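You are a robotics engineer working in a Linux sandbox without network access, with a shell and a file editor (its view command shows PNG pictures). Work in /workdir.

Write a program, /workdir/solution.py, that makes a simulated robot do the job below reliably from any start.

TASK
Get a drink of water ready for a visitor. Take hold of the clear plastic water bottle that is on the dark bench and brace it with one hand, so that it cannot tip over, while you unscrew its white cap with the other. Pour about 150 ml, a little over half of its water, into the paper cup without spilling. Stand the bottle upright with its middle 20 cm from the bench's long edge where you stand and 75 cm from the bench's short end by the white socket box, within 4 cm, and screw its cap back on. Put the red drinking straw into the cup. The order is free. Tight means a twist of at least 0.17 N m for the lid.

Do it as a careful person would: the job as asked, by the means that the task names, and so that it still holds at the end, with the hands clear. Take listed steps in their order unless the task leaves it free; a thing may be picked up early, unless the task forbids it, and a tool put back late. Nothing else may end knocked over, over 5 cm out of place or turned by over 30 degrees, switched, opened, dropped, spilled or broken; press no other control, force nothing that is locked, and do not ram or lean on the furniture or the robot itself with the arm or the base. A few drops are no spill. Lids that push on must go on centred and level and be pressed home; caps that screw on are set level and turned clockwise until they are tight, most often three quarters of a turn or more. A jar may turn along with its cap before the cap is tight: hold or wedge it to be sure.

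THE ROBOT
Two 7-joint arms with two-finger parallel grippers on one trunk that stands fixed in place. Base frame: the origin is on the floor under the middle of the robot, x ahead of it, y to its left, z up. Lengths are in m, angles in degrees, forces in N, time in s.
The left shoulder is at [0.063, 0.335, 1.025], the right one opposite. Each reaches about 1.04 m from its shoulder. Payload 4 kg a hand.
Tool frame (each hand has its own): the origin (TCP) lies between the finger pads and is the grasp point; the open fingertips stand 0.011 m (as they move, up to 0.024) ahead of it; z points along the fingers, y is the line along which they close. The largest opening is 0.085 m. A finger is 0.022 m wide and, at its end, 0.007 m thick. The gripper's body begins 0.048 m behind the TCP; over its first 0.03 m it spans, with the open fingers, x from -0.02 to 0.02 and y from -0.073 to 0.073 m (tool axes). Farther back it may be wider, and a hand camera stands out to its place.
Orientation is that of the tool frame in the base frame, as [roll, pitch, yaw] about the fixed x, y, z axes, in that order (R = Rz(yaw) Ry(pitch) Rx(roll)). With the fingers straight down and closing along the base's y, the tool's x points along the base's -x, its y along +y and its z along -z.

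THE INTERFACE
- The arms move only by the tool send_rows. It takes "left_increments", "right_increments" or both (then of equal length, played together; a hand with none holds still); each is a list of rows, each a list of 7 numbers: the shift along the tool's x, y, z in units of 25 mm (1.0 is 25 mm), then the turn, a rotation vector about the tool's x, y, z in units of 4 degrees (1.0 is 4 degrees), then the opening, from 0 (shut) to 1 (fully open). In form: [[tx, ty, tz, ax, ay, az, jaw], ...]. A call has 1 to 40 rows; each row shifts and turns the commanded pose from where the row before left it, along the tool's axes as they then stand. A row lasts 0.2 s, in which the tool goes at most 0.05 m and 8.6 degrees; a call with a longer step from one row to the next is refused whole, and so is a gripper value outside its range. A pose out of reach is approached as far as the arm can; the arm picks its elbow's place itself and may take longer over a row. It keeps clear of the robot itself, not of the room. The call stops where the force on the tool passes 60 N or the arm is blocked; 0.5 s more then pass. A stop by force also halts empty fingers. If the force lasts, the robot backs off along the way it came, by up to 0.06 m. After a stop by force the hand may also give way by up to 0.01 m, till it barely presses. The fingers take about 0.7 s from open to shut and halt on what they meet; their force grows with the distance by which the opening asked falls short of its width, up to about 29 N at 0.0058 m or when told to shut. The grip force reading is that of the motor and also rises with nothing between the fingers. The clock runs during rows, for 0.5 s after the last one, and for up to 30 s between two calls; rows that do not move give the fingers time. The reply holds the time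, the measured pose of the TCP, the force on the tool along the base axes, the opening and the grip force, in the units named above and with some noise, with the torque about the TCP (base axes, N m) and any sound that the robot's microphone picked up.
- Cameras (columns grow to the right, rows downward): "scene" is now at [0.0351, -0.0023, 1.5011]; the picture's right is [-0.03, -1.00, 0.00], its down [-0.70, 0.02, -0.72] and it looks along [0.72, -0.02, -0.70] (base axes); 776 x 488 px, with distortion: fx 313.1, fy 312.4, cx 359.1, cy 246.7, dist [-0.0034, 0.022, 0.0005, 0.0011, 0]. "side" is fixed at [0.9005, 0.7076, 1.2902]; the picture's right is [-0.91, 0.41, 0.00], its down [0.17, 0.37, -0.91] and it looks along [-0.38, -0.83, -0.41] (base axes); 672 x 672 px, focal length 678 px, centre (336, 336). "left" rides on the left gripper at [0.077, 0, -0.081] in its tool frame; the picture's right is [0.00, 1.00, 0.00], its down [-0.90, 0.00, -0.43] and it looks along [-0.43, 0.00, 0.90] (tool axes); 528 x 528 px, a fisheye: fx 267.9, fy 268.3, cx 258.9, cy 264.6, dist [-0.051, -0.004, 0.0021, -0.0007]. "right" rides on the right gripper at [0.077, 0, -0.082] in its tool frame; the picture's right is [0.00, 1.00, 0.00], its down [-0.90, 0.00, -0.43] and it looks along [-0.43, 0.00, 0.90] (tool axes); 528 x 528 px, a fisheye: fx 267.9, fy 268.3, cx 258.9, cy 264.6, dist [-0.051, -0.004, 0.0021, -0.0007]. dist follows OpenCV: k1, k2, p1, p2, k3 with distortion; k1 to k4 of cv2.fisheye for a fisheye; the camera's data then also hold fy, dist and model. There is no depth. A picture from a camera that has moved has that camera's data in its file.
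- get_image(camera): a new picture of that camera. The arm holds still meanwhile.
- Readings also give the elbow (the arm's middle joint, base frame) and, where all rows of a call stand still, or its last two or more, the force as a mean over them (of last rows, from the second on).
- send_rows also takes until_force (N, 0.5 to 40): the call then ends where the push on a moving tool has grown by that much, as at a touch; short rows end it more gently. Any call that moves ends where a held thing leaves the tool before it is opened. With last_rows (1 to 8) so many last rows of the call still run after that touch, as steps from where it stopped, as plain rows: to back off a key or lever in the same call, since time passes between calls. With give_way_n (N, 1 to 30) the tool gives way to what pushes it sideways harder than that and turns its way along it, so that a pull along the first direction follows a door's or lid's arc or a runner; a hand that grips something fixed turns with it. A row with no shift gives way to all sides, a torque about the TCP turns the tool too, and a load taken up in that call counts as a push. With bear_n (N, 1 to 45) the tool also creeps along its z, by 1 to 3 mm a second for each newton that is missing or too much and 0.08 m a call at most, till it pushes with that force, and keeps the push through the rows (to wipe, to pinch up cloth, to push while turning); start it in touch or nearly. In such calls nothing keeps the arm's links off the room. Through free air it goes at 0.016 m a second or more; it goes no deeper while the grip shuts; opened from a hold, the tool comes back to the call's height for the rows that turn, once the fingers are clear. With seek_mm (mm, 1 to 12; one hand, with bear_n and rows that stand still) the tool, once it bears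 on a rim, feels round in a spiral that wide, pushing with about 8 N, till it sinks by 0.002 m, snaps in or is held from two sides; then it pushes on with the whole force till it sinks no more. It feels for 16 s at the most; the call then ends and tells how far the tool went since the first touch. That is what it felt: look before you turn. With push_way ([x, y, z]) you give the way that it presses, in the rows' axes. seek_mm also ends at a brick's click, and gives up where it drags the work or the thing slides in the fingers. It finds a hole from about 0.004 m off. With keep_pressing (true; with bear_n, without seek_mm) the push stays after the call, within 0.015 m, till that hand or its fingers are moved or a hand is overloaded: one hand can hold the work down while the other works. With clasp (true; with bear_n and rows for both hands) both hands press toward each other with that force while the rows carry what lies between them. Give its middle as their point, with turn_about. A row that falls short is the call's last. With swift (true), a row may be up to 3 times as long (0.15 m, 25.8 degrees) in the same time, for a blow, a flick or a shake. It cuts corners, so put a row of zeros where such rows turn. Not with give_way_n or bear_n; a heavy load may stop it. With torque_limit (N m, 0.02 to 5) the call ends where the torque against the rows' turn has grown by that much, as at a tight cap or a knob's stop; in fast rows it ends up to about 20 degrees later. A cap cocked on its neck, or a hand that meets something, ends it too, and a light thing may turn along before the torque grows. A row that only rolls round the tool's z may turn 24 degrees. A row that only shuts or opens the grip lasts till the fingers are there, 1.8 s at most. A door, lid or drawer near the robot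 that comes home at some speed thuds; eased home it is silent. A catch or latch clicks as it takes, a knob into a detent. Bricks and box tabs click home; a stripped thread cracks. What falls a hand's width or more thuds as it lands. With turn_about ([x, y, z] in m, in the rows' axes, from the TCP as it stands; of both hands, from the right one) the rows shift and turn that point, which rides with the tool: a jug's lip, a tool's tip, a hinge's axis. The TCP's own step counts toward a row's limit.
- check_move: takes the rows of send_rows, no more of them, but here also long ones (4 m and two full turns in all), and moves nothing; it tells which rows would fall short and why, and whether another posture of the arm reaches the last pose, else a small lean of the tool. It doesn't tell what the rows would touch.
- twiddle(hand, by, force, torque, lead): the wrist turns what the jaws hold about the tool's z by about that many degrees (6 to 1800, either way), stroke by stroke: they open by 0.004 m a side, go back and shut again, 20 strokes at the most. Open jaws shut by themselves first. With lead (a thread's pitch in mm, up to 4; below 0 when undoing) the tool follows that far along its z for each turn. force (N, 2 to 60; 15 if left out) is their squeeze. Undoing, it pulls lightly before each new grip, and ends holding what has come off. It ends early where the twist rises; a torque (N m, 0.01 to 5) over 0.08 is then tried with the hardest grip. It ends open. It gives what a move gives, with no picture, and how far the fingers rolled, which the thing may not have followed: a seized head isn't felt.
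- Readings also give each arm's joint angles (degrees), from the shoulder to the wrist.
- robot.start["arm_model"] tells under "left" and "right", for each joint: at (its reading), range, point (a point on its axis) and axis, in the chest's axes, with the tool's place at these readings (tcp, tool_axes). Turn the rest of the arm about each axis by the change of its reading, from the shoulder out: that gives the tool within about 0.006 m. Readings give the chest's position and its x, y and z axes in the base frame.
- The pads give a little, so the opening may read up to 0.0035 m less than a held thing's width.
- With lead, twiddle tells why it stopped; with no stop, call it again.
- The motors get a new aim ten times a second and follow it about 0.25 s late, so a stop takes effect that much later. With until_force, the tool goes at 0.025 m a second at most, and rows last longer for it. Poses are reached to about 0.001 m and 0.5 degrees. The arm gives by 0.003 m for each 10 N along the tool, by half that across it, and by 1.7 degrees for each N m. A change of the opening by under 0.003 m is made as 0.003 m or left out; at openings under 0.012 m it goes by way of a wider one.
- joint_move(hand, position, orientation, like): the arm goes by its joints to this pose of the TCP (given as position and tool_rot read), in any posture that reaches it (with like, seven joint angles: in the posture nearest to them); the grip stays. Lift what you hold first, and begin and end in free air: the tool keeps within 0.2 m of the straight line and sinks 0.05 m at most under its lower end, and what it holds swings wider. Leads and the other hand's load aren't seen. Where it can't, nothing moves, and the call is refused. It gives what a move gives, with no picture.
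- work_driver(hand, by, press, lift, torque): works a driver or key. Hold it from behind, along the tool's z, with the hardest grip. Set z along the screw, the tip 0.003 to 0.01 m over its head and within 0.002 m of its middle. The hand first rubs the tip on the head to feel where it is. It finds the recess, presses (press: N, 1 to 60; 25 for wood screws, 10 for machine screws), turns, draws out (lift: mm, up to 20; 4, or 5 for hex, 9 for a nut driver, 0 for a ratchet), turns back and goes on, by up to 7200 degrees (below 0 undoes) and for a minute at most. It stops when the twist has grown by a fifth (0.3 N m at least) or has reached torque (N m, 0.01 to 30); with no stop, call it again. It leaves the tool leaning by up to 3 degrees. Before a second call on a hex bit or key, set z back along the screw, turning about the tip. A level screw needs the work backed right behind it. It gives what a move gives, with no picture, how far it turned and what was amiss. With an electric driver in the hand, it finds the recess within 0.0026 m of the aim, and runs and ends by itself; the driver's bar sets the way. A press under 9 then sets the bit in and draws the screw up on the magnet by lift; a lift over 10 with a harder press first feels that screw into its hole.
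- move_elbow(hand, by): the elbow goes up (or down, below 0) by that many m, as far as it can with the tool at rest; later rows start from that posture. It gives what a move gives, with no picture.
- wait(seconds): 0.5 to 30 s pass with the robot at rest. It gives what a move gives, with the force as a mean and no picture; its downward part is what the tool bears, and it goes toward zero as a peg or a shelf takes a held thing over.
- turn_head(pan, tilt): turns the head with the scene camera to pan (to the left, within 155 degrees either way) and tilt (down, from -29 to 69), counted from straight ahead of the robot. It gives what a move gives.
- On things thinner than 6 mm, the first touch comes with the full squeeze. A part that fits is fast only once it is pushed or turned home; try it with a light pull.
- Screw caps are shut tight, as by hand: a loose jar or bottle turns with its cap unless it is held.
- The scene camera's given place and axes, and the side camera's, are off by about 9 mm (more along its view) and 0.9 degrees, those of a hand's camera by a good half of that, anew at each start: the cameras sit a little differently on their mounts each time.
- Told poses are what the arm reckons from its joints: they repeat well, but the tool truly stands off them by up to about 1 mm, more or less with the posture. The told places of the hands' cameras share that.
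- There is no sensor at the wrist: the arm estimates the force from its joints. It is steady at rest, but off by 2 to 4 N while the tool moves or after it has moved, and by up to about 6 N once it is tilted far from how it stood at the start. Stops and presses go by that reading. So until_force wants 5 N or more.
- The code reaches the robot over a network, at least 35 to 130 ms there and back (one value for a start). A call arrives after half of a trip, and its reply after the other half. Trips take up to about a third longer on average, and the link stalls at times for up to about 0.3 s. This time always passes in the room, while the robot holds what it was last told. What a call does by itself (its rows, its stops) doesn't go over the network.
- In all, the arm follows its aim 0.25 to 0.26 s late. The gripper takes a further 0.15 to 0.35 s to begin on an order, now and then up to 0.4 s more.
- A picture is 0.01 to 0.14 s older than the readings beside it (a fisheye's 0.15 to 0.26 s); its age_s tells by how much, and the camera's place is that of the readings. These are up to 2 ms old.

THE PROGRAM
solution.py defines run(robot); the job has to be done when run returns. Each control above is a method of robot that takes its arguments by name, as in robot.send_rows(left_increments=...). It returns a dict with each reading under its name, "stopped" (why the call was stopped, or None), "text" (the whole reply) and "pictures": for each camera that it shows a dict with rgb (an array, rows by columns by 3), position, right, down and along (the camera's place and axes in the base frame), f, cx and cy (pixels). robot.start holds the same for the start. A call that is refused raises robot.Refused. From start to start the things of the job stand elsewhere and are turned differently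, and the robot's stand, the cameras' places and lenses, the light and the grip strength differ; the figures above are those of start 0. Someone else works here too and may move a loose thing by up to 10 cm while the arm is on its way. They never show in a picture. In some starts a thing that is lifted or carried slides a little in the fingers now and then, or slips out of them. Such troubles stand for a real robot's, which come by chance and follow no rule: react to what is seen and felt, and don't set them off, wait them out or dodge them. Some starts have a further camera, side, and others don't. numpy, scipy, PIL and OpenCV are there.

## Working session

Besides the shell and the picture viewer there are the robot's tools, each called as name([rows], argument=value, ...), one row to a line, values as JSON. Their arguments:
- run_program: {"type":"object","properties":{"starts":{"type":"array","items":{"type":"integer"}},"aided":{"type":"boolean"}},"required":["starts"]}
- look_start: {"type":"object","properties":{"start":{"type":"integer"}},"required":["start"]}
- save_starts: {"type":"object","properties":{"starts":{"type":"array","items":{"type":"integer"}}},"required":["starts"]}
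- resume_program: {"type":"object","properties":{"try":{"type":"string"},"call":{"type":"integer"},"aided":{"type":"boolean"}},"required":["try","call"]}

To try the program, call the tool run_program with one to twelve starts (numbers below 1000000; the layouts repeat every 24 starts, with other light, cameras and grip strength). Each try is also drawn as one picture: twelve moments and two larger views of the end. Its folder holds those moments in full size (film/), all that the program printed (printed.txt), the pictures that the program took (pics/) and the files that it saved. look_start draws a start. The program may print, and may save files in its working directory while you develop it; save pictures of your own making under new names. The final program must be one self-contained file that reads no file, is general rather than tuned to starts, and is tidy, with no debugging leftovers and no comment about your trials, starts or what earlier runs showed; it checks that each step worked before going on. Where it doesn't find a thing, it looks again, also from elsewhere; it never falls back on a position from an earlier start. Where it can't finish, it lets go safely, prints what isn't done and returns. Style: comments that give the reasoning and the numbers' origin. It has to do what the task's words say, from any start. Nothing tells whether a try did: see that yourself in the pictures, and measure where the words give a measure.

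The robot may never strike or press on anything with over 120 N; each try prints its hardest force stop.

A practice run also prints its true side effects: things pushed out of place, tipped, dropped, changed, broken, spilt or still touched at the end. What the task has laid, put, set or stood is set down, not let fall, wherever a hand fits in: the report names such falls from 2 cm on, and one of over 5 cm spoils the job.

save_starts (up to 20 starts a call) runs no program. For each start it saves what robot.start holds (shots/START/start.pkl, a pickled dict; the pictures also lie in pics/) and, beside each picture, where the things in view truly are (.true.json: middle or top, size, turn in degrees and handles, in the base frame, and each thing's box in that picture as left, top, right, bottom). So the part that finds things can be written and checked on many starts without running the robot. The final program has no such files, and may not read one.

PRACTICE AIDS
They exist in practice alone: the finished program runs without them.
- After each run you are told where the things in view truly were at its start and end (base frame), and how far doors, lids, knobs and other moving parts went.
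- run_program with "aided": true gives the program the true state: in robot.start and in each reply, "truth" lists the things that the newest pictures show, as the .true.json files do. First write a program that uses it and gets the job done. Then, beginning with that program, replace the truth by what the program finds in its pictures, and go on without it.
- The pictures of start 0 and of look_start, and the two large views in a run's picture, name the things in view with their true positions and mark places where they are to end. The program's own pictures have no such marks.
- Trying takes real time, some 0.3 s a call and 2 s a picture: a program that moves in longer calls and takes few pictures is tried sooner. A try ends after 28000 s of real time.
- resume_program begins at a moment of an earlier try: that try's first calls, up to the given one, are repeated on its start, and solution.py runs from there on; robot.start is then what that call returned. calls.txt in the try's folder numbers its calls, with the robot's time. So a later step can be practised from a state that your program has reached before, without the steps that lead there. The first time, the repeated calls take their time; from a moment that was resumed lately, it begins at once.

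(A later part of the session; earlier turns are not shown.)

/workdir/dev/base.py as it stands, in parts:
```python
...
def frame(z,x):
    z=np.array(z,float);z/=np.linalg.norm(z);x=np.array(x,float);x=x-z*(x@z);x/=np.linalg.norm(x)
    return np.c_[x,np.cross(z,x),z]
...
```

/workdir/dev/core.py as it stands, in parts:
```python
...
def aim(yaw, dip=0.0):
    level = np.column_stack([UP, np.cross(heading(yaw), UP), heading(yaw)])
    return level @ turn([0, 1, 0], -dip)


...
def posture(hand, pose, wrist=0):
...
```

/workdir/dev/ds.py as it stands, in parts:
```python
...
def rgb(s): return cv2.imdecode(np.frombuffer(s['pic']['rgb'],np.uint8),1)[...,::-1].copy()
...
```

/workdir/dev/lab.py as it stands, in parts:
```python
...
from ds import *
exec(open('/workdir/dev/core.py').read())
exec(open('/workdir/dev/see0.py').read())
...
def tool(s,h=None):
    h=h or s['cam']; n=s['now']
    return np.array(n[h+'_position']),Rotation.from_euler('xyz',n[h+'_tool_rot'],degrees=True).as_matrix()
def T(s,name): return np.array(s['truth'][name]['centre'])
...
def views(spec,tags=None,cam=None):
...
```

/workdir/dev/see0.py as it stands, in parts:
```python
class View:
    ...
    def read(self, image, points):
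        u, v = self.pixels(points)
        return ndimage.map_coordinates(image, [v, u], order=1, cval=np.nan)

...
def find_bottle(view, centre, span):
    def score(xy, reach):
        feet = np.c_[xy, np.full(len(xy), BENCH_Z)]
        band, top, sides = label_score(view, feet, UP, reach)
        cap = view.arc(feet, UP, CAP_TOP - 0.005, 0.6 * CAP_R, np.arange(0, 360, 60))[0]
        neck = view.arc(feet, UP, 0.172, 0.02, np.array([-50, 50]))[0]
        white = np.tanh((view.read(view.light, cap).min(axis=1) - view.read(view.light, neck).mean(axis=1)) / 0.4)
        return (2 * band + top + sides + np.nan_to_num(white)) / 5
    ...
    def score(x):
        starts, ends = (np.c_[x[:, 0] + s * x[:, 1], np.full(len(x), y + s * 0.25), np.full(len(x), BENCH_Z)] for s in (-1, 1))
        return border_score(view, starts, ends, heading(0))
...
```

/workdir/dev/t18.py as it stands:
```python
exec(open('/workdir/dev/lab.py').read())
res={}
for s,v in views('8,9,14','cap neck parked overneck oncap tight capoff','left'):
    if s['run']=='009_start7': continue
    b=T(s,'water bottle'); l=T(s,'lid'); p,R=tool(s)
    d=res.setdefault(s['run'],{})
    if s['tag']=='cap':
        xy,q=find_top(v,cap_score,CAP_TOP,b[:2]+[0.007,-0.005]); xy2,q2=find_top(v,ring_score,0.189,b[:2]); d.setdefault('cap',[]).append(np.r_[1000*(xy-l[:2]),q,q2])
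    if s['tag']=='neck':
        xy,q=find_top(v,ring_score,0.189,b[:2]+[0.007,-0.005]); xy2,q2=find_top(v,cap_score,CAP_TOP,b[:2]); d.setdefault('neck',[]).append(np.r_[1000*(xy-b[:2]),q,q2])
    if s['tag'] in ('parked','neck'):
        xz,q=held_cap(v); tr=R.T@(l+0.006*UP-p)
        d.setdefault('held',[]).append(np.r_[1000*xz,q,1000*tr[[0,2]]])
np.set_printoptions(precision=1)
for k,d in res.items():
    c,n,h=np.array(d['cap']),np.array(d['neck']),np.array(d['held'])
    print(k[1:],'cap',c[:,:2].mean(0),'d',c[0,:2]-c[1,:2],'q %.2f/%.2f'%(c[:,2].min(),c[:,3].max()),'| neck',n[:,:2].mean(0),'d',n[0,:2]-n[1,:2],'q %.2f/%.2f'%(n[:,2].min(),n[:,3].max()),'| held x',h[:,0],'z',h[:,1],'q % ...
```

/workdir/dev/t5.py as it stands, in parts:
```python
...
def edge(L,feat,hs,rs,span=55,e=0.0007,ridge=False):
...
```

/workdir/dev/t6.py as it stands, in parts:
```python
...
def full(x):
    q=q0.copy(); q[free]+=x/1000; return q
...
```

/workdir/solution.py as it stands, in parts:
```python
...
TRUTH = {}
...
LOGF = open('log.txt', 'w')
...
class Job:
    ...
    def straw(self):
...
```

```bash
cd /workdir && grep -h "twiddle" runs/014_*/log.txt runs/009_*/log.txt 2>/dev/null | sed -E 's/.*twiddle l \[[^,]*, [^,]*, ([0-9.]*)\].* w ([0-9.]*) .*rolled: ([-0-9.]*).*strokes: ([0-9]*).*stopped: (.{20}).*/\1 \2 \3 \4 \5/' | paste - - ; grep -h -B1 "left onneck" runs/014_*/log.txt | grep send_ro | cut -c1-130; cat > dev/t24.py <<'EOF'
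exec(open('/workdir/dev/lab.py').read())
import collections
np.set_printoptions(precision=2)
acc=collections.defaultdict(list)
for s,v in views('8,9,14','survey high mid near placed'):
    if s['run']=='009_start7' and s['i']>10: continue
    tr=T(s,'water bottle')[:2]; top=s['truth']['demo bench']['top']; edge,end=top[0]-0.38,top[1]-0.69
    orig=search
    def masked(score,c,sp,st,r=4): return orig(lambda xy: np.where(np.linalg.norm(xy-tr,axis=1)<0.05,-1,score(xy)),c,sp,st,r)
    c,sp=((edge+0.21,end+0.65),(0.2,0.62)) if s['tag']=='survey' else (tr,(0.14,0.14))
    search=masked; xy,q,f=find_bottle(v,c,sp); search=orig
    acc[s['tag'],s['cam']].append(q)
for k,a in acc.items(): print(k,np.sort(a)[::-1][:6])
for yaw,dip,p in ((25,20,(0.5,-0.55,1.15)),(20,20,(0.5,-0.55,1.15)),(20,15,(0.52,-0.55,1.12)),(10,45,(0.52,-0.22,1.2))):
    for w in (0,-1): j,e,sl=posture('right',(np.array(p),aim(yaw,dip)),w); print(yaw,dip,w,np.round(j),round(sl,3))
EOF
python3 dev/t24.py; sed -i 's/ring_score,0.189/ring_score,0.188/g' dev/t18.py; python3 dev/t18.py | cut -c1-190 | tail -8
```

```text
1.0119 0.0316 -350.0 3 it has come off its 	1.0049 0.0473 250.0 4 the twist at the wri
1.0127 0.0313 -350.0 3 it has come off its 	1.0003 0.0465 250.0 4 the twist at the wri
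1.0126 0.0313 -350.0 3 it has come off its 	1.0042 0.0464 250.0 4 the twist at the wri
1.0113 0.0308 -350.0 3 it has come off its 	1.007 0.0464 405.0 5 the twist at the wri
1.014 0.0313 -350.0 3 it has come off its 	1.0062 0.0465 250.0 4 the twist at the wri
1.0136 0.0313 -350.0 3 it has come off its 	1.0056 0.0473 250.0 4 the twist at the wri
1.0129 0.0317 -340.0 3 it has come off its 	1.0051 0.0475 250.0 4 the twist at the wri
1.0118 0.0312 -340.0 3 it has come off its 	1.0047 0.0473 250.0 4 the twist at the wri
   180.3 send_ro l [0.7084, 0.3624, 1.0076] q [-3, 53, 0, 29, 0, 97, 3] F [1.9, -1.3, 1.1] w 0.0316 30.0 stopped in row 8 (left ha
   178.5 send_ro l [0.6874, 0.3656, 1.0032] q [-3, 48, 0, 40, 0, 92, 3] F [0.3, 0.4, 3.8] w 0.0313 30.8 
   175.3 send_ro l [0.7118, 0.3652, 1.0076] q [-3, 54, -1, 27, 1, 99, 3] F [0.6, -0.8, 0.7] w 0.0313 34.5 stopped in row 8 (left h
   175.8 send_ro l [0.7063, 0.3614, 1.0118] q [-3, 52, 0, 30, 0, 97, 3] F [-0.8, 0.3, -0.3] w 0.0308 30.4 stopped in row 8 (left h
   177.9 send_ro l [0.7104, 0.362, 1.0086] q [-3, 54, 0, 28, 0, 98, 3] F [-1.2, 0.0, -0.3] w 0.0313 32.7 stopped in row 8 (left ha
   185.8 send_ro l [0.6832, 0.3623, 1.0078] q [-3, 48, 0, 41, 0, 92, 3] F [-0.2, -0.7, 3.1] w 0.0313 39.9 stopped in row 8 (left h
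   178.5 send_ro l [0.7098, 0.3623, 1.0074] q [-3, 54, 0, 28, 0, 98, 3] F [2.1, 0.2, 0.2] w 0.0317 35.8 stopped in row 9 (left han
   184.9 send_ro l [0.7089, 0.3612, 1.0073] q [-3, 54, 0, 28, 0, 98, 3] F [0.4, -0.2, 1.8] w 0.0312 42.3 stopped in row 9 (left ha
('survey', 'left') [0.51 0.46 0.45 0.44 0.44 0.41]
('survey', 'right') [0.64 0.64 0.64 0.63 0.63 0.62]
('high', 'right') [0.46 0.4  0.38 0.37 0.37 0.35]
('mid', 'right') [0.65 0.62 0.54 0.47 0.46 0.43]
('near', 'right') [0.68 0.65 0.62 0.61 0.6  0.59]
('placed', 'right') [0.44 0.43 0.43 0.41 0.41 0.4 ]
25 20 0 [-63.  17.   0. 106. -74.  77. 121.] 0.074
25 20 -1 [-63.  17.   0. 106. 106. -77. -59.] 0.074
20 20 0 [-62.  14.   0. 111. -77.  73. 121.] 0.065
20 20 -1 [-62.  14.   0. 111. 103. -73. -59.] 0.065
20 15 0 [-61.  20.   0. 114. -85.  73. 133.] 0.057
20 15 -1 [-61.  20.   0. 114.  95. -73. -47.] 0.057
10 45 0 [ 16.  -8.   0. 102.   7.  41. -10.] 0.082
10 45 -1 [  16.   -8.    0.  102. -173.  -41.  170.] -0.001
14_start7 cap [0.3 0.4] d [2.5 1.8] q 0.68/0.16 | neck [0.2 0.2] d [3.1 2.3] q 0.56/0.43 | held x [-1.7 -1.  -3.1] z [11.1  9.3 11. ] q 0.46 true [-0.   9.9]
14_start10 cap [-1.9 -1.1] d [ 0.  -0.7] q 0.71/0.19 | neck [-2.1  0.8] d [2.  0.2] q 0.60/0.42 | held x [-2.1 -0.8 -2. ] z [11.7 12.2 12.3] q 0.39 true [ 0.5 10. ]
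14_start11 cap [-0.7  1.5] d [-0.3  2.1] q 0.71/0.17 | neck [-0.3  0.8] d [-1.3  2.1] q 0.57/0.42 | held x [-2.4 -2.7 -1.4] z [9.9 9.7 7.9] q 0.53 true [0.9 7.3]
14_start12 cap [ 0.  -0.1] d [-1.2  0.7] q 0.70/0.19 | neck [-0.7  0.4] d [-0.3  1.4] q 0.61/0.44 | held x [-2.2 -2.2 -0.9] z [11.8 11.1 11.1] q 0.54 true [0.3 9.7]
14_start13 cap [-1.1  0.4] d [ 0.7 -0.5] q 0.69/0.18 | neck [-1.  -0.4] d [0.3 0.5] q 0.62/0.44 | held x [-2.  -1.9 -0.8] z [10.3 10.7  9.3] q 0.51 true [0.7 8.8]
14_start14 cap [-0.3 -0. ] d [-2.   1.1] q 0.72/0.18 | neck [-0.5  0.3] d [-3.3  2.5] q 0.63/0.44 | held x [-3.3 -1.8 -2. ] z [12.4 10.4 12.3] q 0.44 true [-0.7 11.1]
14_start15 cap [-1.3 -1. ] d [2.7 1.5] q 0.77/0.20 | neck [-1.1 -0.4] d [2.1 2.4] q 0.65/0.43 | held x [-3.1 -1.8 -0.8] z [12.2 12.3  8.4] q 0.37 true [-0.1 10.2]
14_start16 cap [-0.1  0.9] d [-2.3  2.5] q 0.57/0.21 | neck [0.  0.9] d [-1.8  2. ] q 0.49/0.36 | held x [-2.9 -4.  -0.2] z [11.1 10.9  9.5] q 0.49 true [-0.9 10.1]
```

```bash
cd /workdir && cat > dev/p1_geometry.py <<'EOF'
"""Get a drink of water ready: open the bottle, pour, close it, stand it in its place, put the straw in the cup.

The right hand handles the bottle, always level and from the side. The left hand works the cap from above,
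at a spot near the bench's edge that both arms can reach, and keeps the cap while the right hand pours.
Things are found with the two hand cameras, by fitting their known shapes to the pictures. The amount
poured is read off the water line in the cup.

Lengths are in m, angles in degrees. A pose is (position of the TCP, rotation matrix) in the base frame;
a height is counted from the bench top.
"""
import itertools

import cv2
import numpy as np
from scipy import ndimage
from scipy.spatial.transform import Rotation

# What the task asks for.
POUR_ML = 150
FROM_EDGE, FROM_END = 0.20, 0.75

# Measured sizes of the bench and the things on it. Pairs are (height, radius).
BENCH_Z = 0.79
FREE_DEPTH = 0.22                  # the front strip of the bench; the exhibits stand behind it
BOTTLE_H, BOTTLE_R = 0.201, 0.032
BOTTLE_PROFILE = np.array([(0, 0.032), (0.128, 0.032), (0.15, 0.025), (0.18, 0.0145), (0.188, 0.0165), (0.201, 0.0135)])
LABEL_FOOT, LABEL_TOP, NECK_RING = (0.112, 0.0325), (0.153, 0.024), (0.188, 0.0138)
CAP_TOP, CAP_H, CAP_R = 0.204, 0.012, 0.016
CUP_H, CUP_R, CUP_FLOOR = 0.112, 0.045, 0.0075
CUP_LIP, LIP_R = (0.1102, 0.0442), 0.0018       # the middle of the rolled lip, and the roll's own radius
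SLEEVE_TOP, STRIPE_TOP = (0.088, 0.0415), (0.065, 0.039)
STRAW_L, STRAW_R = 0.225, 0.0035

# The robot, from its arm model.
SHOULDER = {'left': np.array([0.06, 0.33, 1.025]), 'right': np.array([0.06, -0.33, 1.025])}
UPPER_ARM, FOREARM, HAND = 0.4208, 0.3143, 0.3093
FULL_OPEN = 0.085

# The bottle is held on its straight part, just under the label. Its wall is soft: this opening
# squeezes it with about 10 N, three times its weight, where shut jaws would crush it.
GRIP_H, HOLD = 0.095, 0.053

UP = np.array([0.0, 0.0, 1.0])


class Failure(Exception):
    """A step did not work out."""


# ---------------------------------------------------------------------------------------------- geometry

def unit(v):
    v = np.asarray(v, float)
    return v / np.linalg.norm(v, axis=-1, keepdims=True)


def turn(axis, degrees):
    return Rotation.from_rotvec(unit(axis) * np.radians(degrees)).as_matrix()


def heading(yaw):
    return np.array([np.cos(np.radians(yaw)), np.sin(np.radians(yaw)), 0.0])


def bearing(v):
    return float(np.degrees(np.arctan2(v[1], v[0])))


def at(place, height):
    """The point (or points) at a height over a place on the bench."""
    place = np.asarray(place, float)
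    return np.stack(np.broadcast_arrays(place[..., 0], place[..., 1], BENCH_Z + height), -1)


def apart(a, b):
    """The level distance between two places."""
    return float(np.hypot(a[0] - b[0], a[1] - b[1]))


def aim(yaw, dip=0.0):
    """The tool pointing toward yaw and dipped below the level, with its camera on top."""
    level = np.column_stack([UP, np.cross(heading(yaw), UP), heading(yaw)])
    return level @ turn([0, 1, 0], -dip)


def radial(hand, place):
    """The bearing of a place from a shoulder; a hand that points this way has its wrist straightest."""
    return bearing(at(place, 0) - SHOULDER[hand])


def fill_in(way, step=0.02, angle=5.0):
    """The poses of a way, with more put in between so that no step is longer than given."""
    poses = [way[0]]
    for (p, R), (q, S) in zip(way, way[1:]):
        w = Rotation.from_matrix(R.T @ S).as_rotvec()
        n = int(np.ceil(max(np.linalg.norm(q - p) / step, np.degrees(np.linalg.norm(w)) / angle, 1)))
        poses += [(p + (q - p) * k / n, R @ Rotation.from_rotvec(w * k / n).as_matrix()) for k in range(1, n + 1)]
    return poses


def posture(hand, pose, wrist=0):
    """Joint angles for a pose with the elbow at its highest, that elbow's place, and the reach to spare.

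    The wrist can take any pose bent one way or the other; wrist=-1 asks for it bent upward.
    The reach to spare counts 1 degree short of a joint's limit as 2 mm.
    """
    p, R = pose
    to_wrist = p - HAND * R[:, 2] - SHOULDER[hand]
    span = np.linalg.norm(to_wrist)
    d = np.clip(span, 0.15, UPPER_ARM + FOREARM - 1e-6)
    bend = np.degrees(np.arccos((d * d - UPPER_ARM ** 2 - FOREARM ** 2) / (2 * UPPER_ARM * FOREARM)))
    lift = np.degrees(np.arccos(to_wrist[2] / span)
                      - np.arccos((d * d + UPPER_ARM ** 2 - FOREARM ** 2) / (2 * UPPER_ARM * d)))
    swing = bearing(to_wrist)
    plane = turn(UP, swing)
    left_over = (plane @ turn([0, 1, 0], lift + bend)).T @ R @ np.diag([-1.0, -1.0, 1.0])
    z = left_over[:, 2]
    roll = np.degrees(np.arctan(z[1] / (z[0] or 1e-9)))
    if wrist * (z @ heading(roll)) < 0:
        roll -= 180 * np.sign(roll)
    pitch = np.degrees(np.arctan2(z @ heading(roll), z[2]))
    spin = bearing(((turn(UP, roll) @ turn([0, 1, 0], pitch)).T @ left_over)[:, 0])
    side = 1 if hand == 'left' else -1
    joints = [-side * swing, lift, 0.0, bend, side * roll, pitch, side * spin]
    elbow = SHOULDER[hand] + UPPER_ARM * (plane @ turn([0, 1, 0], lift))[:, 2]
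    spare = min(UPPER_ARM + FOREARM - 0.003 - span, 0.002 * min(143 - bend, 116 - abs(pitch), 170 - abs(spin)))
    return [float(j) for j in joints], elbow, spare


def slack(hand, way):
    return min(posture(hand, pose)[2] for pose in way)


def hand_balls(width):
    """Balls (x, y, z, radius in the tool frame) that cover fingers, knuckles, body, wrist and camera."""
    y = width / 2 + 0.005
    balls = [(0, s * y, z, 0.012) for s in (-1, 1) for z in (0.008, -0.012)]
    balls += [(0, s * (y + 0.052) / 2, -0.032, 0.018) for s in (-1, 1)]
    balls += [(0, s * 0.052, z, 0.022) for s in (-1, 1) for z in (-0.055, -0.08)]
    balls += [(0, 0, z, 0.042) for z in (-0.09, -0.115, -0.14)]
    balls += [(0, 0, z, 0.049) for z in np.arange(-0.17, -0.33, -0.025)]
    balls += [(0.088, 0, -0.087, 0.024), (-0.042, 0, -0.095, 0.028)]
    balls += [(0.065, s * 0.028, -0.148, 0.026) for s in (-1, 1)]
    return np.array(balls)


def bottle_balls():
    """Balls that cover the bottle in the hand."""
    return np.array([(h - GRIP_H, 0, 0, np.interp(h, *BOTTLE_PROFILE.T)) for h in np.arange(0.012, BOTTLE_H, 0.012)])


def clearance(way, balls, posts):
    """The least gap along a way between the tool's balls and upright cylinders (place, radius, height)."""
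    centres = np.concatenate([p + balls[:, :3] @ R.T for p, R in way])
    radii = np.tile(balls[:, 3], len(way))
    gaps = []
    for place, radius, height in posts:
        out = np.maximum(np.linalg.norm(centres[:, :2] - place[:2], axis=1) - radius, 0)
        over = np.maximum(centres[:, 2] - BENCH_Z - height, 0)
        gaps.append((np.hypot(out, over) - radii).min())
    return min(gaps)


EOF
cat > dev/p2_seeing.py <<'EOF'
# ------------------------------------------------------------------------------------------------ seeing
#
# A thing is found by trying places for it and asking how well the picture shows the edges that it would
# have there. Each edge's contrast goes through tanh, scaled to that edge's usual size, so a score runs
# from about 0 (nothing there) to 1 whatever the light, and no single bright spot can carry it.

class View:
    """A picture of a hand's fisheye camera, read by points in space."""

    def __init__(self, picture, tool, offset=np.zeros(3), balance=np.ones(3)):
        self.tool = tool
        self.axes = np.array([picture['right'], picture['down'], picture['along']])
        self.origin = np.array(picture['position']) + tool[1] @ offset
        self.lens = picture['f'], picture['fy'], picture['cx'], picture['cy'], np.array(picture['dist'])
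        self.rgb = np.asarray(picture['rgb'], np.float32) * np.float32(balance)
        red, green, blue = np.moveaxis(cv2.GaussianBlur(self.rgb, (0, 0), 0.7), -1, 0)
        level = (red + green + blue) / 3 + 25      # the 25 keeps the grain in dark parts from counting
        self.light = np.log(level)
        self.blue = (blue - red) / level
        self.red = (red - green) / level

    def pixels(self, points):
        fx, fy, cx, cy, k = self.lens
        x, y, z = np.moveaxis((points - self.origin) @ self.axes.T, -1, 0)
        aside = np.hypot(x, y) + 1e-12
        angle = np.arctan2(aside, z)
        bent = angle * np.polyval([*k[::-1], 1], angle * angle) / aside
        outside = angle > np.radians(61)           # the lens's round picture ends here
        return np.where(outside, -9, cx + fx * bent * x), np.where(outside, -9, cy + fy * bent * y)

    def read(self, image, points):
        """The image's values at these points; nan for those out of sight."""
        u, v = self.pixels(points)
        return ndimage.map_coordinates(image, [v, u], order=1, cval=np.nan)

    def step(self, image, points, way):
        """How much the image rises across these points, from a way before them to a way after."""
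        return np.nan_to_num(self.read(image, points + way) - self.read(image, points - way))

    def from_tool(self, points):
        return self.tool[0] + points @ self.tool[1].T

    def arc(self, feet, axis, height, radius, angles):
        """Points on a circle round an axis, for each of several feet; angle 0 faces the camera.

        With them come the outward direction and the one square to the circle as the camera sees it,
        which leads up on the near side and inward on the far side.
        """
        middle = (feet + height * axis)[:, None]
        side = unit(np.cross(axis, self.origin - middle))
        angles = np.radians(angles)[:, None]
        outward = np.cos(angles) * np.cross(side, axis) + np.sin(angles) * side
        points = middle + radius * outward
        return points, outward, unit(np.cross(self.origin - points, np.cross(axis, outward)))


def search(score, centre, span, steps, rounds):
    """The best point and its score on a grid round centre, refined round by round."""
    centre, span = np.array(centre, float), np.array(span, float)
    steps = np.broadcast_to(steps, centre.shape)
    for _ in range(rounds):
        axes = [np.linspace(c - s, c + s, n) for c, s, n in zip(centre, span, steps)]
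        grid = np.stack(np.meshgrid(*axes, indexing='ij'), -1).reshape(-1, len(centre))
        values = np.nan_to_num(score(grid), nan=-1)
        centre = grid[np.argmax(values)]
        span, steps = 2 * span / (steps - 1), np.full(len(centre), 7)
    return centre, values.max()


def calibrate(picture, tool):
    """How far the camera stands off its told place, the gains that undo its colour cast, and the score.

    Each fingertip has a light grey strip on the camera's side, at a known place while the jaws are
    fully open. Fitting the two brings the camera's error of some 5 mm down to about 1 mm near the hand.
    """
    view = View(picture, tool)
    x, ys, zs = 0.0084, (0.045, 0.0505), (-0.0265, 0.0087)
    along, across = np.linspace(*zs, 12)[1:-1], np.linspace(*ys, 6)[1:-1]
    rim = [(y, z, dy, 0) for y, dy in zip(ys, (1, -1)) for z in along]
    rim += [(y, z, 0, dz) for z, dz in zip(zs, (1, -1)) for y in across]
    points, inward = np.hsplit(np.array([(x, s * y, z, 0, s * dy, dz) for y, z, dy, dz in rim for s in (-1, 1)]), 2)

    def contrast(offsets):
        return view.step(view.light, view.from_tool(points - offsets[:, None]), 0.0008 * inward @ tool[1].T).mean(axis=1)

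    offset, quality = search(contrast, np.zeros(3), [0.018, 0.015, 0.022], (25, 21, 19), 4)
    middle = view.from_tool(np.array([(x, s * np.mean(ys), z) for s in (-1, 1) for z in along]) - offset)
    colour = np.array([view.read(view.rgb[..., c], middle).mean() for c in range(3)])
    return offset, colour.mean() / colour, quality


def find_border(view, centre, inward, length):
    """Where a border of the bench runs, within 0.2 m of centre: a thin bright trim with blue carpet beyond."""
    run = np.linspace(-0.5, 0.5, 40)[:, None]

    def score(tried):
        shift, skew = tried.T[..., None, None]
        points = at(centre, 0) + length * run * np.cross(UP, inward) + (shift + length * skew * run) * inward
        inside, outside = (view.read(view.light, points + s * 0.007 * inward) for s in (1, -1))
        trim = np.nan_to_num(view.read(view.light, points) - np.maximum(inside, outside - 0.4))
        carpet = np.maximum(view.step(view.blue, points, -0.012 * inward), 0)
        return (np.tanh(trim / 0.4) + np.tanh(carpet / 0.3)).mean(axis=1) / 2

    (shift, _), quality = search(score, [0, 0], [0.2, 0.05], (135, 9), 3)
    return (at(centre, 0) @ inward + shift) if quality > 0.4 else None


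def label_edges(view, feet, axis, reach):
    """Scores for the label's blue foot and its pale top edge, read a reach either side of them."""
    points, _, up = view.arc(feet, axis, *LABEL_FOOT, np.linspace(-55, 55, 9))
    foot = np.tanh(view.step(view.blue, points, reach * up) / 0.3).mean(axis=1)
    points, _, up = view.arc(feet, axis, *LABEL_TOP, np.linspace(-65, 65, 9))
    top = np.tanh(view.step(view.light, points, -reach * up) / 0.4).mean(axis=1)
    return foot, top


def find_bottle(view, centre, span):
    """The place and score of the bottle, standing. The plastic hardly shows, so this goes by label and cap."""
    def score(places, reach):
        feet = at(places, 0)
        foot, top = label_edges(view, feet, UP, reach)
        sides = []
        for circle in ((0.117, 0.0325), (0.125, 0.0325), (0.133, 0.0324), (0.140, 0.031)):
            points = view.arc(feet, UP, *circle, np.array([-75, 75]))[0]
            inward = reach * unit(np.cross(UP, view.origin - points)) * np.array([[1], [-1]])
            sides.append(np.tanh(view.step(view.light, points, inward) / 0.6 + view.step(view.blue, points, inward) / 0.4))
        cap = view.read(view.light, view.arc(feet, UP, CAP_TOP - 0.005, 0.6 * CAP_R, np.arange(0, 360, 60))[0])
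        neck = view.read(view.light, view.arc(feet, UP, 0.172, 0.02, np.array([-50, 50]))[0])
        white = np.tanh(np.nan_to_num(cap.min(axis=1) - neck.mean(axis=1)) / 0.4)
        return (2 * foot + top + np.mean(sides, axis=(0, 2)) + np.maximum(white, 0)) / 5

    place, quality = search(lambda p: score(p, 0.003), centre[:2], span, (np.array(span) / 0.002).astype(int) + 1, 2)
    pixel = np.linalg.norm(at(place, 0.13) - view.origin) / view.lens[0]
    return search(lambda p: score(p, max(1.2 * pixel, 0.001)), place, [0.006, 0.006], 9, 3)[0], quality


def grip_height(view):
    """How high up the bottle the jaws hold it, going by its label."""
    up = view.tool[1][:, 0]
    return search(lambda h: sum(label_edges(view, view.tool[0] - h * up, up, 0.001)), [GRIP_H + 0.015], [0.03], 61, 2)[0][0]


def cap_score(view, tops, axis, reach):
    """A white disc: the far half of its top edge and the near part of its lower edge."""
    white = view.light - view.blue
    far, _, inward = view.arc(tops, axis, 0, CAP_R, np.arange(90, 271, 10))
    near, _, up = view.arc(tops, axis, -CAP_H, CAP_R, np.arange(-60, 61, 15))
    return (2 * np.tanh(view.step(white, far, reach * inward) / 0.6).mean(axis=1)
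            + np.tanh(view.step(white, near, reach * up) / 0.6).mean(axis=1)) / 3


def ring_score(view, tops, axis, reach):
    """The white ring, 3 mm wide, round the bottle's open neck."""
    points, outward, _ = view.arc(tops, axis, 0, NECK_RING[1], np.arange(0, 360, 10))
    ring = view.read(view.light, points)
    beside = [view.read(view.light, points + s * (0.0016 + reach) * outward) for s in (-1, 1)]
    return np.tanh((ring - np.array(beside)) / 0.5).mean(axis=(0, 2))


def find_top(view, score, height, place):
    """The place and score of the cap or the neck's ring, seen from above."""
    for span, reach in ((0.03, 0.002), (0.003, 0.0008)):
        place, quality = search(lambda p: score(view, at(p, height), UP, reach), place[:2], [span, span], 31, 2)
    return place, quality


def held_cap(view):
    """The middle of the held cap's top, as (x, z) in the tool frame; the jaws centre it in y."""
    def score(xz):
        return cap_score(view, view.from_tool(np.insert(xz, 1, 0, axis=1)), -view.tool[1][:, 2], 0.0008)
    return search(score, [0, 0.01], [0.014, 0.012], 29, 3)[0]


def far_lip(view, feet, reach):
    points, _, inward = view.arc(feet, UP, *CUP_LIP, np.arange(70, 291, 10))
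    return np.tanh(view.step(view.light, points - LIP_R * inward, reach * inward) / 0.4).mean(axis=1)


def find_cup(view, centre, span):
    """The place and score of the cup: a white mouth with a round lip, over a brown sleeve with a dark stripe."""
    def score(places):
        feet = at(places, 0)
        points, _, up = view.arc(feet, UP, *SLEEVE_TOP, np.linspace(-70, 70, 9))
        sleeve = np.tanh(view.step(view.blue, points, 0.003 * up) / 0.25).mean(axis=1)
        points, _, up = view.arc(feet, UP, *STRIPE_TOP, np.linspace(-60, 60, 9))
        stripe = np.tanh(view.step(view.light - view.blue, points, 0.003 * up) / 0.6).mean(axis=1)
        mouth = view.arc(feet, UP, CUP_H, 0.028, np.arange(0, 360, 45))[0]
        white = view.read(view.light - np.abs(view.blue) - np.median(view.light), mouth)
        white = np.tanh(np.nan_to_num(white) / 0.5).mean(axis=1)
        return np.maximum(white, 0) * (2 * far_lip(view, feet, 0.003) + 2 * sleeve + stripe) / 5

    return search(score, centre[:2], span, (np.array(span) / 0.002).astype(int) + 1, 3)


def fit_lip(view, place):
    """The cup's foot, with its height free, fitted to the lip from close by; and the score.

    The free height takes up what is left of the camera's error, so that the water line is then
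    measured against the cup itself.
    """
    def score(feet):
        points, _, inward = view.arc(feet, UP, *CUP_LIP, np.arange(-50, 51, 10))
        near = np.tanh(view.step(view.light, points + LIP_R * inward, -0.001 * inward) / 0.3).mean(axis=1)
        return (2 * far_lip(view, feet, 0.001) + near) / 3

    return search(score, at(place, 0), [0.009] * 3, 13, 3)


def water_in_cup(view, foot, most):
    """The ml of water in the cup, up to most; None if no water line shows.

    The line is sought on the far inner wall, which is darker and bluer below it. That wall is a cone
    of 0.030 m radius at the foot, widening by 0.107 m per m.
    """
    heights = np.arange(0.010, 0.085, 0.0005)
    radii, floor = 0.030 + 0.107 * heights, 0.030 + 0.107 * CUP_FLOOR
    ml = 1e6 * np.pi / 3 * (floor ** 2 + floor * radii + radii ** 2) * (heights - CUP_FLOOR)
    wall = np.array([view.arc(foot[None], UP, h, r, np.linspace(130, 230, 21))[0][0]
                     for h, r, v in zip(heights, radii, ml) if v <= most])
    line = np.tanh(view.step(view.light, wall, 0.0015 * UP) / 0.25 - view.step(view.blue, wall, 0.0015 * UP) / 0.12)
    line = ndimage.uniform_filter1d(line, 5, axis=1)
    return float(np.median(ml[line.argmax(axis=0)])) if np.median(line.max(axis=0)) > 0.4 else None


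def find_straw(view, centre, plane, span, least):
    """The two ends of the longest thin red streak in a plane, if it is at least that long, or else None."""
    a, b = (np.arange(-s, s, 0.002) for s in span)
    grid = centre + a[:, None, None] * plane[0] + b[None, :, None] * plane[1]
    red = np.nan_to_num(view.read(view.red, grid))
    labels, _ = ndimage.label(red > 0.3, np.ones((3, 3)))
    ends = None
    for k, box in enumerate(ndimage.find_objects(labels), 1):
        inside = labels[box] == k
        points, redness = grid[box][inside], red[box][inside]
        points = points[redness > 0.55 * np.percentile(redness, 90)]    # the blurred fringe is left out
        if len(points) < 30:
            continue
        middle = points.mean(axis=0)
        axes = np.linalg.svd(points - middle, full_matrices=False)[2]
        along, across = axes[:2] @ (points - middle).T
        if across.std() < 0.005 and least < np.ptp(along) < STRAW_L + 0.04:
            least, ends = np.ptp(along), np.array([middle + along.min() * axes[0], middle + along.max() * axes[0]])
    return ends


EOF
cat > dev/p3_rig.py <<'EOF'
# ------------------------------------------------------------------------------------------------ moving

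class Rig:
    """The robot's controls in terms of poses. A call that is refused or goes wrong raises Failure."""

    def __init__(self, robot):
        self.robot = robot
        self.now = robot.start
        self.opening = dict.fromkeys(SHOULDER, FULL_OPEN)
        self.cameras = {}

    def call(self, name, **arguments):
        try:
            reply = getattr(self.robot, name)(**arguments)
        except self.robot.Refused as why:
            raise Failure(f'{name} was refused ({why})') from None
        if 'left_position' in reply:
            self.now = reply
        return reply

    def pose(self, hand):
        rotation = Rotation.from_euler('xyz', self.now[hand + '_tool_rot'], degrees=True)
        return np.array(self.now[hand + '_position']), rotation.as_matrix()

    def width(self, hand):
        return self.now[hand + '_grip_width']

    def squeeze(self, hand):
        return self.now[hand + '_grasp_force']

    def send(self, hand, rows, **options):
        rows = [[float(v) for v in row] + [self.opening[hand] / FULL_OPEN] for row in rows]
        return self.call('send_rows', **{hand + '_increments': rows}, **options)['stopped']

    def follow(self, hand, way, step, angle, **options):
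        """Go through poses in rows of at most that step and angle; tells why it was stopped, if it was."""
        poses = fill_in([self.pose(hand), *way], step, angle)
        rows = [np.r_[R.T @ (q - p) / 0.025, Rotation.from_matrix(R.T @ S).as_rotvec(degrees=True) / 4]
                for (p, R), (q, S) in zip(poses, poses[1:])]
        for part in np.array_split(rows, -(-len(rows) // 40)):
            stopped = self.send(hand, part, **options)
            if stopped:
                return stopped
        return None

    def move(self, hand, *way, step=0.025, angle=6.0):
        """Go through poses in free air. A pose out of reach stops nothing, so the arrival is checked."""
        stopped = self.follow(hand, way, step, angle)
        (p, R), (q, S) = self.pose(hand), way[-1]
        if stopped or np.linalg.norm(q - p) > 0.015 or Rotation.from_matrix(R.T @ S).magnitude() > np.radians(4):
            raise Failure(f'the {hand} hand did not get where it was sent ({stopped or "out of reach"})')

    def shift(self, hand, by, step=0.015):
        p, R = self.pose(hand)
        self.move(hand, (p + by, R), step=step)

    def lower(self, hand, height, force=6):
        """Go gently straight down till something is touched, to that height at the most."""
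        p, R = self.pose(hand)
        return self.follow(hand, [(at(p, height), R)], 0.003, 6, until_force=force)

    def travel(self, hand, pose, wrist=0):
        """A long way high over the bench: by the joints, so as to end in a known posture, or else by rows."""
        try:
            self.call('joint_move', hand=hand, position=pose[0].tolist(), like=posture(hand, pose, wrist)[0],
                      orientation=Rotation.from_matrix(pose[1]).as_euler('xyz', degrees=True).tolist())
        except Failure:
            self.move(hand, pose)

    def raise_elbow(self, hand):
        """Rows let the elbow drift down and outward, toward the things on the bench; this puts it back."""
        top, elbow = posture(hand, self.pose(hand))[1], np.array(self.now[hand + '_elbow'])
        if np.linalg.norm(top - elbow) > 0.08:
            self.call('move_elbow', hand=hand, by=float(top[2] - elbow[2] + 0.01))

    def grip(self, hand, opening):
        self.opening[hand] = opening
        self.send(hand, [np.zeros(6)])

    def look(self, hand, settle=0.5):
        """A hand camera's view. Its picture lags the readings by up to 0.26 s, so the arm rests first."""
        self.call('wait', seconds=settle)
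        picture = self.call('get_image', camera=hand)['pictures'][hand]
        if hand not in self.cameras and self.opening[hand] == FULL_OPEN:
            *correction, quality = calibrate(picture, self.pose(hand))
            if quality > 0.35:
                self.cameras[hand] = correction
        return View(picture, self.pose(hand), *self.cameras.get(hand, ()))


EOF
cat > dev/p4_job.py <<'EOF'
# ----------------------------------------------------------------------------------------------- the job

# Poses to look over the bench from, 0.4 m above it and short of its edge; the later ones are second looks.
LOOKOUTS = {hand: [(np.array([0.52, y, 1.2]), aim(yaw, 45)) for y, yaw in stands]
            for hand, stands in (('left', ((0.33, -10), (0.15, -20), (0.45, -25))),
                                 ('right', ((-0.22, 10), (-0.40, 10), (-0.32, -10))))}
# Where a hand waits, out of the other's way, to watch it bring the straw over the cup.
WATCH = {'left': (np.array([0.5, 0.35, 1.15]), aim(-40, 20)), 'right': (np.array([0.5, -0.55, 1.15]), aim(22, 20))}
# Scores from which a thing counts as seen: under what it gives in a poor view, over what the bare bench gives.
SEEN = {find_bottle: 0.45, find_cup: 0.38}
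# A thing may have been moved by 0.1 m since it was last seen; it is sought a little farther round than that.
NEARBY = (0.13, 0.13)
CARRY_H = 0.035     # of the bottle's foot: clear of the straw even after a slide, and too low for a harmful fall
CAP_DEPTH = 0.010   # the cap's top lies this far ahead of the TCP, so that the fingertips just cover its side
STRAW_TIP = 0.165   # from the grip to the straw's lower end: the fingers then stay well above the cup's lip


class Job:
    """The steps of the job. Each looks at how things stand first, so it can be run again after a mishap."""

    def __init__(self, robot):
        self.rig = Rig(robot)
        self.edge = self.end = None                   # x of the bench's near edge, y of its right end
        self.bottle = self.cup = self.straw = None    # as last seen; the straw by its two ends
        self.slide = 0.0                              # how far the held bottle has slid down in the jaws
        self.grip_reading = None                      # grip_height() as it read when the bottle was taken
        self.in_hand = dict.fromkeys(SHOULDER)
        self.standing = True                          # whether the bottle's foot is on the bench

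    # ---- finding things

    def bench_zone(self):
        """Middle and half size of the part of the bench that the arms can reach."""
        return np.array([self.edge + 0.21, self.end + 0.65]), (0.2, 0.62)

    def pick_out(self, find, views):
        """A thing's place anywhere on the bench, or None. A look-alike off the bench seems to stand at
        a different place in each view, so each view's best place is scored in all of them."""
        leads = [find(view, *self.bench_zone())[0] for view in views]
        fits = max(([find(view, lead, (0.03, 0.03)) for view in views] for lead in leads),
                   key=lambda fits: sum(quality for _, quality in fits))
        good = [(apart(place, view.origin), k) for k, (view, (place, quality)) in enumerate(zip(views, fits))
                if quality > SEEN[find]]
        return fits[min(good)[1]][0] if good else None

    def straw_on_bench(self, view, least=STRAW_L - 0.03):
        centre, span = self.bench_zone()
        return find_straw(view, at(centre, STRAW_R), np.eye(3), span, least)

    def hunt(self, name, find):
        """Look from one set of lookouts after another, with the hands that are free to, till find succeeds."""
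        hands = [hand for hand in SHOULDER if self.in_hand[hand] != 'bottle']
        for k in range(len(LOOKOUTS['left'])):
            for hand in hands:
                self.rise(hand)
                self.rig.travel(hand, LOOKOUTS[hand][k])
            found = find([self.rig.look(hand) for hand in hands])
            if found is not None:
                return found
        raise Failure(f'the {name} is nowhere to be seen')

    def rise(self, hand):
        """Bring a hand up over all that stands on the bench, and a little back, before a long way."""
        p, R = self.rig.pose(hand)
        if p[2] < BENCH_Z + 0.28:
            self.rig.move(hand, (at(p - 0.04 * heading(radial(hand, p)), 0.3), R))

    def sight(self, find, view, place, span=NEARBY):
        """A thing's place in one view, near where it was last seen, or None."""
        place, quality = find(view, place, span)
        return place if quality > SEEN[find] else None

    def survey(self):
        """Measure the bench, and find bottle, cup and straw."""
        def everything(views):
            left, right = views
            if len(self.rig.cameras) < 2:
                return None
            if self.edge is None:
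                self.edge = find_border(left, (0.7, left.origin[1]), heading(0), 0.5)
            if self.end is None and self.edge is not None:
                self.end = find_border(right, (self.edge + 0.17, -0.6), heading(90), 0.28)
            if self.end is None:
                return None
            if self.bottle is None:
                self.bottle = self.pick_out(find_bottle, views)
            if self.cup is None:
                self.cup = self.pick_out(find_cup, views)
            for view in views:
                if self.straw is None:
                    self.straw = self.straw_on_bench(view)
            return None if any(thing is None for thing in (self.bottle, self.cup, self.straw)) else True

        self.hunt('bench, bottle, cup or straw', everything)

    # ---- handling the bottle

    def posts(self, with_bottle=False):
        return [(self.cup, CUP_R, CUP_H)] + [(self.bottle, BOTTLE_R, CAP_TOP)] * with_bottle

    def plan_grasp(self):
        """Poses high before, level before and round the bottle, on a way that passes the cup.

        The hand comes level if it can; dipped, its wrist passes over a cup that stands in the way.
        """
        straight, plans = radial('right', self.bottle), []
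        for dip, yaw in itertools.product((0, 15, 30), straight + np.arange(-50, 51, 5)):
            grasp = at(self.bottle, GRIP_H), aim(yaw)
            near = grasp[0] - 0.1 * heading(yaw), aim(yaw, dip)
            high = near[0] + 0.22 * UP - 0.04 * heading(yaw), aim(yaw, 2)   # dead level, roll and yaw are one
            way = fill_in([high, near, grasp], 0.03, 10)
            room, spare = clearance(way, hand_balls(FULL_OPEN), self.posts()), slack('right', way)
            if room > 0.008 and spare > 0:
                merit = min(room, 0.035) + min(spare, 0.02) - 1e-4 * abs(yaw - straight) - 3e-4 * dip
                plans.append((merit, high, near, grasp))
        if not plans:
            raise Failure('the hand has no free way to the bottle')
        return max(plans, key=lambda plan: plan[0])[1:]

    def take_bottle(self):
        """Come down before the bottle and take it, looking again at each stage in case it has been moved."""
        rig = self.rig
        if self.in_hand['right'] == 'bottle':
            return
        for _ in range(4):
            if self.bottle is None:
                self.bottle = self.hunt('bottle', lambda views: self.pick_out(find_bottle, views))
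            high, near, grasp = self.plan_grasp()
            planned = self.bottle
            self.rise('right')
            # Low and level, the wrist is bent upward; rows can't take it there from the other bend.
            rig.travel('right', high, wrist=-1)
            for stage in (None, ((high[0] + near[0]) / 2, high[1]), near):
                if stage:
                    rig.move('right', stage)
                view = rig.look('right')
                self.bottle = self.sight(find_bottle, view, self.bottle)
                if self.bottle is None or apart(self.bottle, planned) > 0.015:
                    break
            else:
                rig.move('right', (at(self.bottle, GRIP_H), grasp[1]), step=0.015)
                self.close_on_bottle()
                return
        raise Failure('the bottle is never where it was last seen')

    def close_on_bottle(self):
        """With the open jaws round the standing bottle: centre them on it, so as not to tilt it, and close."""
        rig = self.rig
        p, R = rig.pose('right')
        self.bottle = self.sight(find_bottle, rig.look('right'), p, (0.03, 0.03))
        if self.bottle is None:
            raise Failure('the bottle is not between the fingers')
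        rig.move('right', (at(self.bottle, GRIP_H), aim(bearing(R[:, 2]))), step=0.01)
        rig.grip('right', HOLD)
        self.in_hand['right'], self.standing, self.slide = 'bottle', True, 0.0
        self.feel_bottle()
        self.grip_reading = grip_height(rig.look('right'))

    def feel_bottle(self):
        """The bottle keeps the jaws some 3 mm wider than asked and pushes back; empty, they do neither."""
        if self.rig.width('right') < HOLD + 0.001 or self.rig.squeeze('right') < 3:
            self.in_hand['right'], self.standing, self.bottle = None, True, None
            raise Failure('the bottle is not in the hand')

    def check_hold(self, limit=0.015):
        """Look how far the bottle has slid. Past the limit, its narrowing shoulder nears the pads."""
        view = self.rig.look('right')
        self.feel_bottle()
        slide = grip_height(view) - self.grip_reading
        self.slide = float(np.clip(slide, 0, 0.025))
        if abs(slide) > limit:
            raise Failure('the bottle has slid in the fingers')
        return view

    def carry(self, goal, yaw, check=True):
        """Carry the bottle upright to over a place, as low as the cup allows, checking the hold on the way."""
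        rig = self.rig
        p, R = rig.pose('right')
        start = bearing(R[:, 2])
        route = [(p, start), (goal, yaw)]
        beyond = p[0] - self.edge - FREE_DEPTH
        if beyond > 0.01 and self.standing:     # back out from among the exhibits the way the hand came in
            route.insert(1, (p - min(beyond / R[0, 2], 0.1) * R[:, 2], start))
        balls = np.vstack([hand_balls(HOLD), bottle_balls()])
        for lift in (CARRY_H, 0.06, 0.08, 0.11, CUP_H + CARRY_H):
            way = [(at(place, GRIP_H + lift), aim(facing)) for place, facing in route]
            if clearance(fill_in(way), balls, self.posts()) > 0.012:
                break
        if lift > CARRY_H:
            way.append((at(goal, GRIP_H + CARRY_H), aim(yaw)))
        self.standing = False
        for k, (q, S) in enumerate(fill_in(way, 0.15, 90)):
            rig.move('right', (q + self.slide * UP, S), step=0.02 if k else 0.01, angle=5)
            if check and k:
                self.check_hold()
        rig.raise_elbow('right')

    def set_down(self):
        """Lower the bottle till it stands, and open the jaws."""
        self.rig.lower('right', GRIP_H - 0.004)
        self.rig.grip('right', FULL_OPEN)
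        self.in_hand['right'], self.standing, self.bottle = None, True, self.rig.pose('right')[0][:2]

    def back_off(self):
        """Draw the open right hand back from the bottle and up."""
        rig = self.rig
        p, R = rig.pose('right')
        yaw = bearing(R[:, 2])
        for dip in (0, 15, 30):
            back = p - 0.1 * heading(yaw), aim(yaw, dip)
            if clearance(fill_in([(p, R), back]), hand_balls(FULL_OPEN), self.posts()) > 0.008:
                break
        rig.move('right', back, step=0.015)
        rig.move('right', (at(back[0], 0.32), aim(yaw, 15)))

    def free_spot(self, near):
        """The place nearest to near where the bottle can stand: on the bench, off the straw, away from the cup."""
        line = np.linspace(*self.straw, 20)
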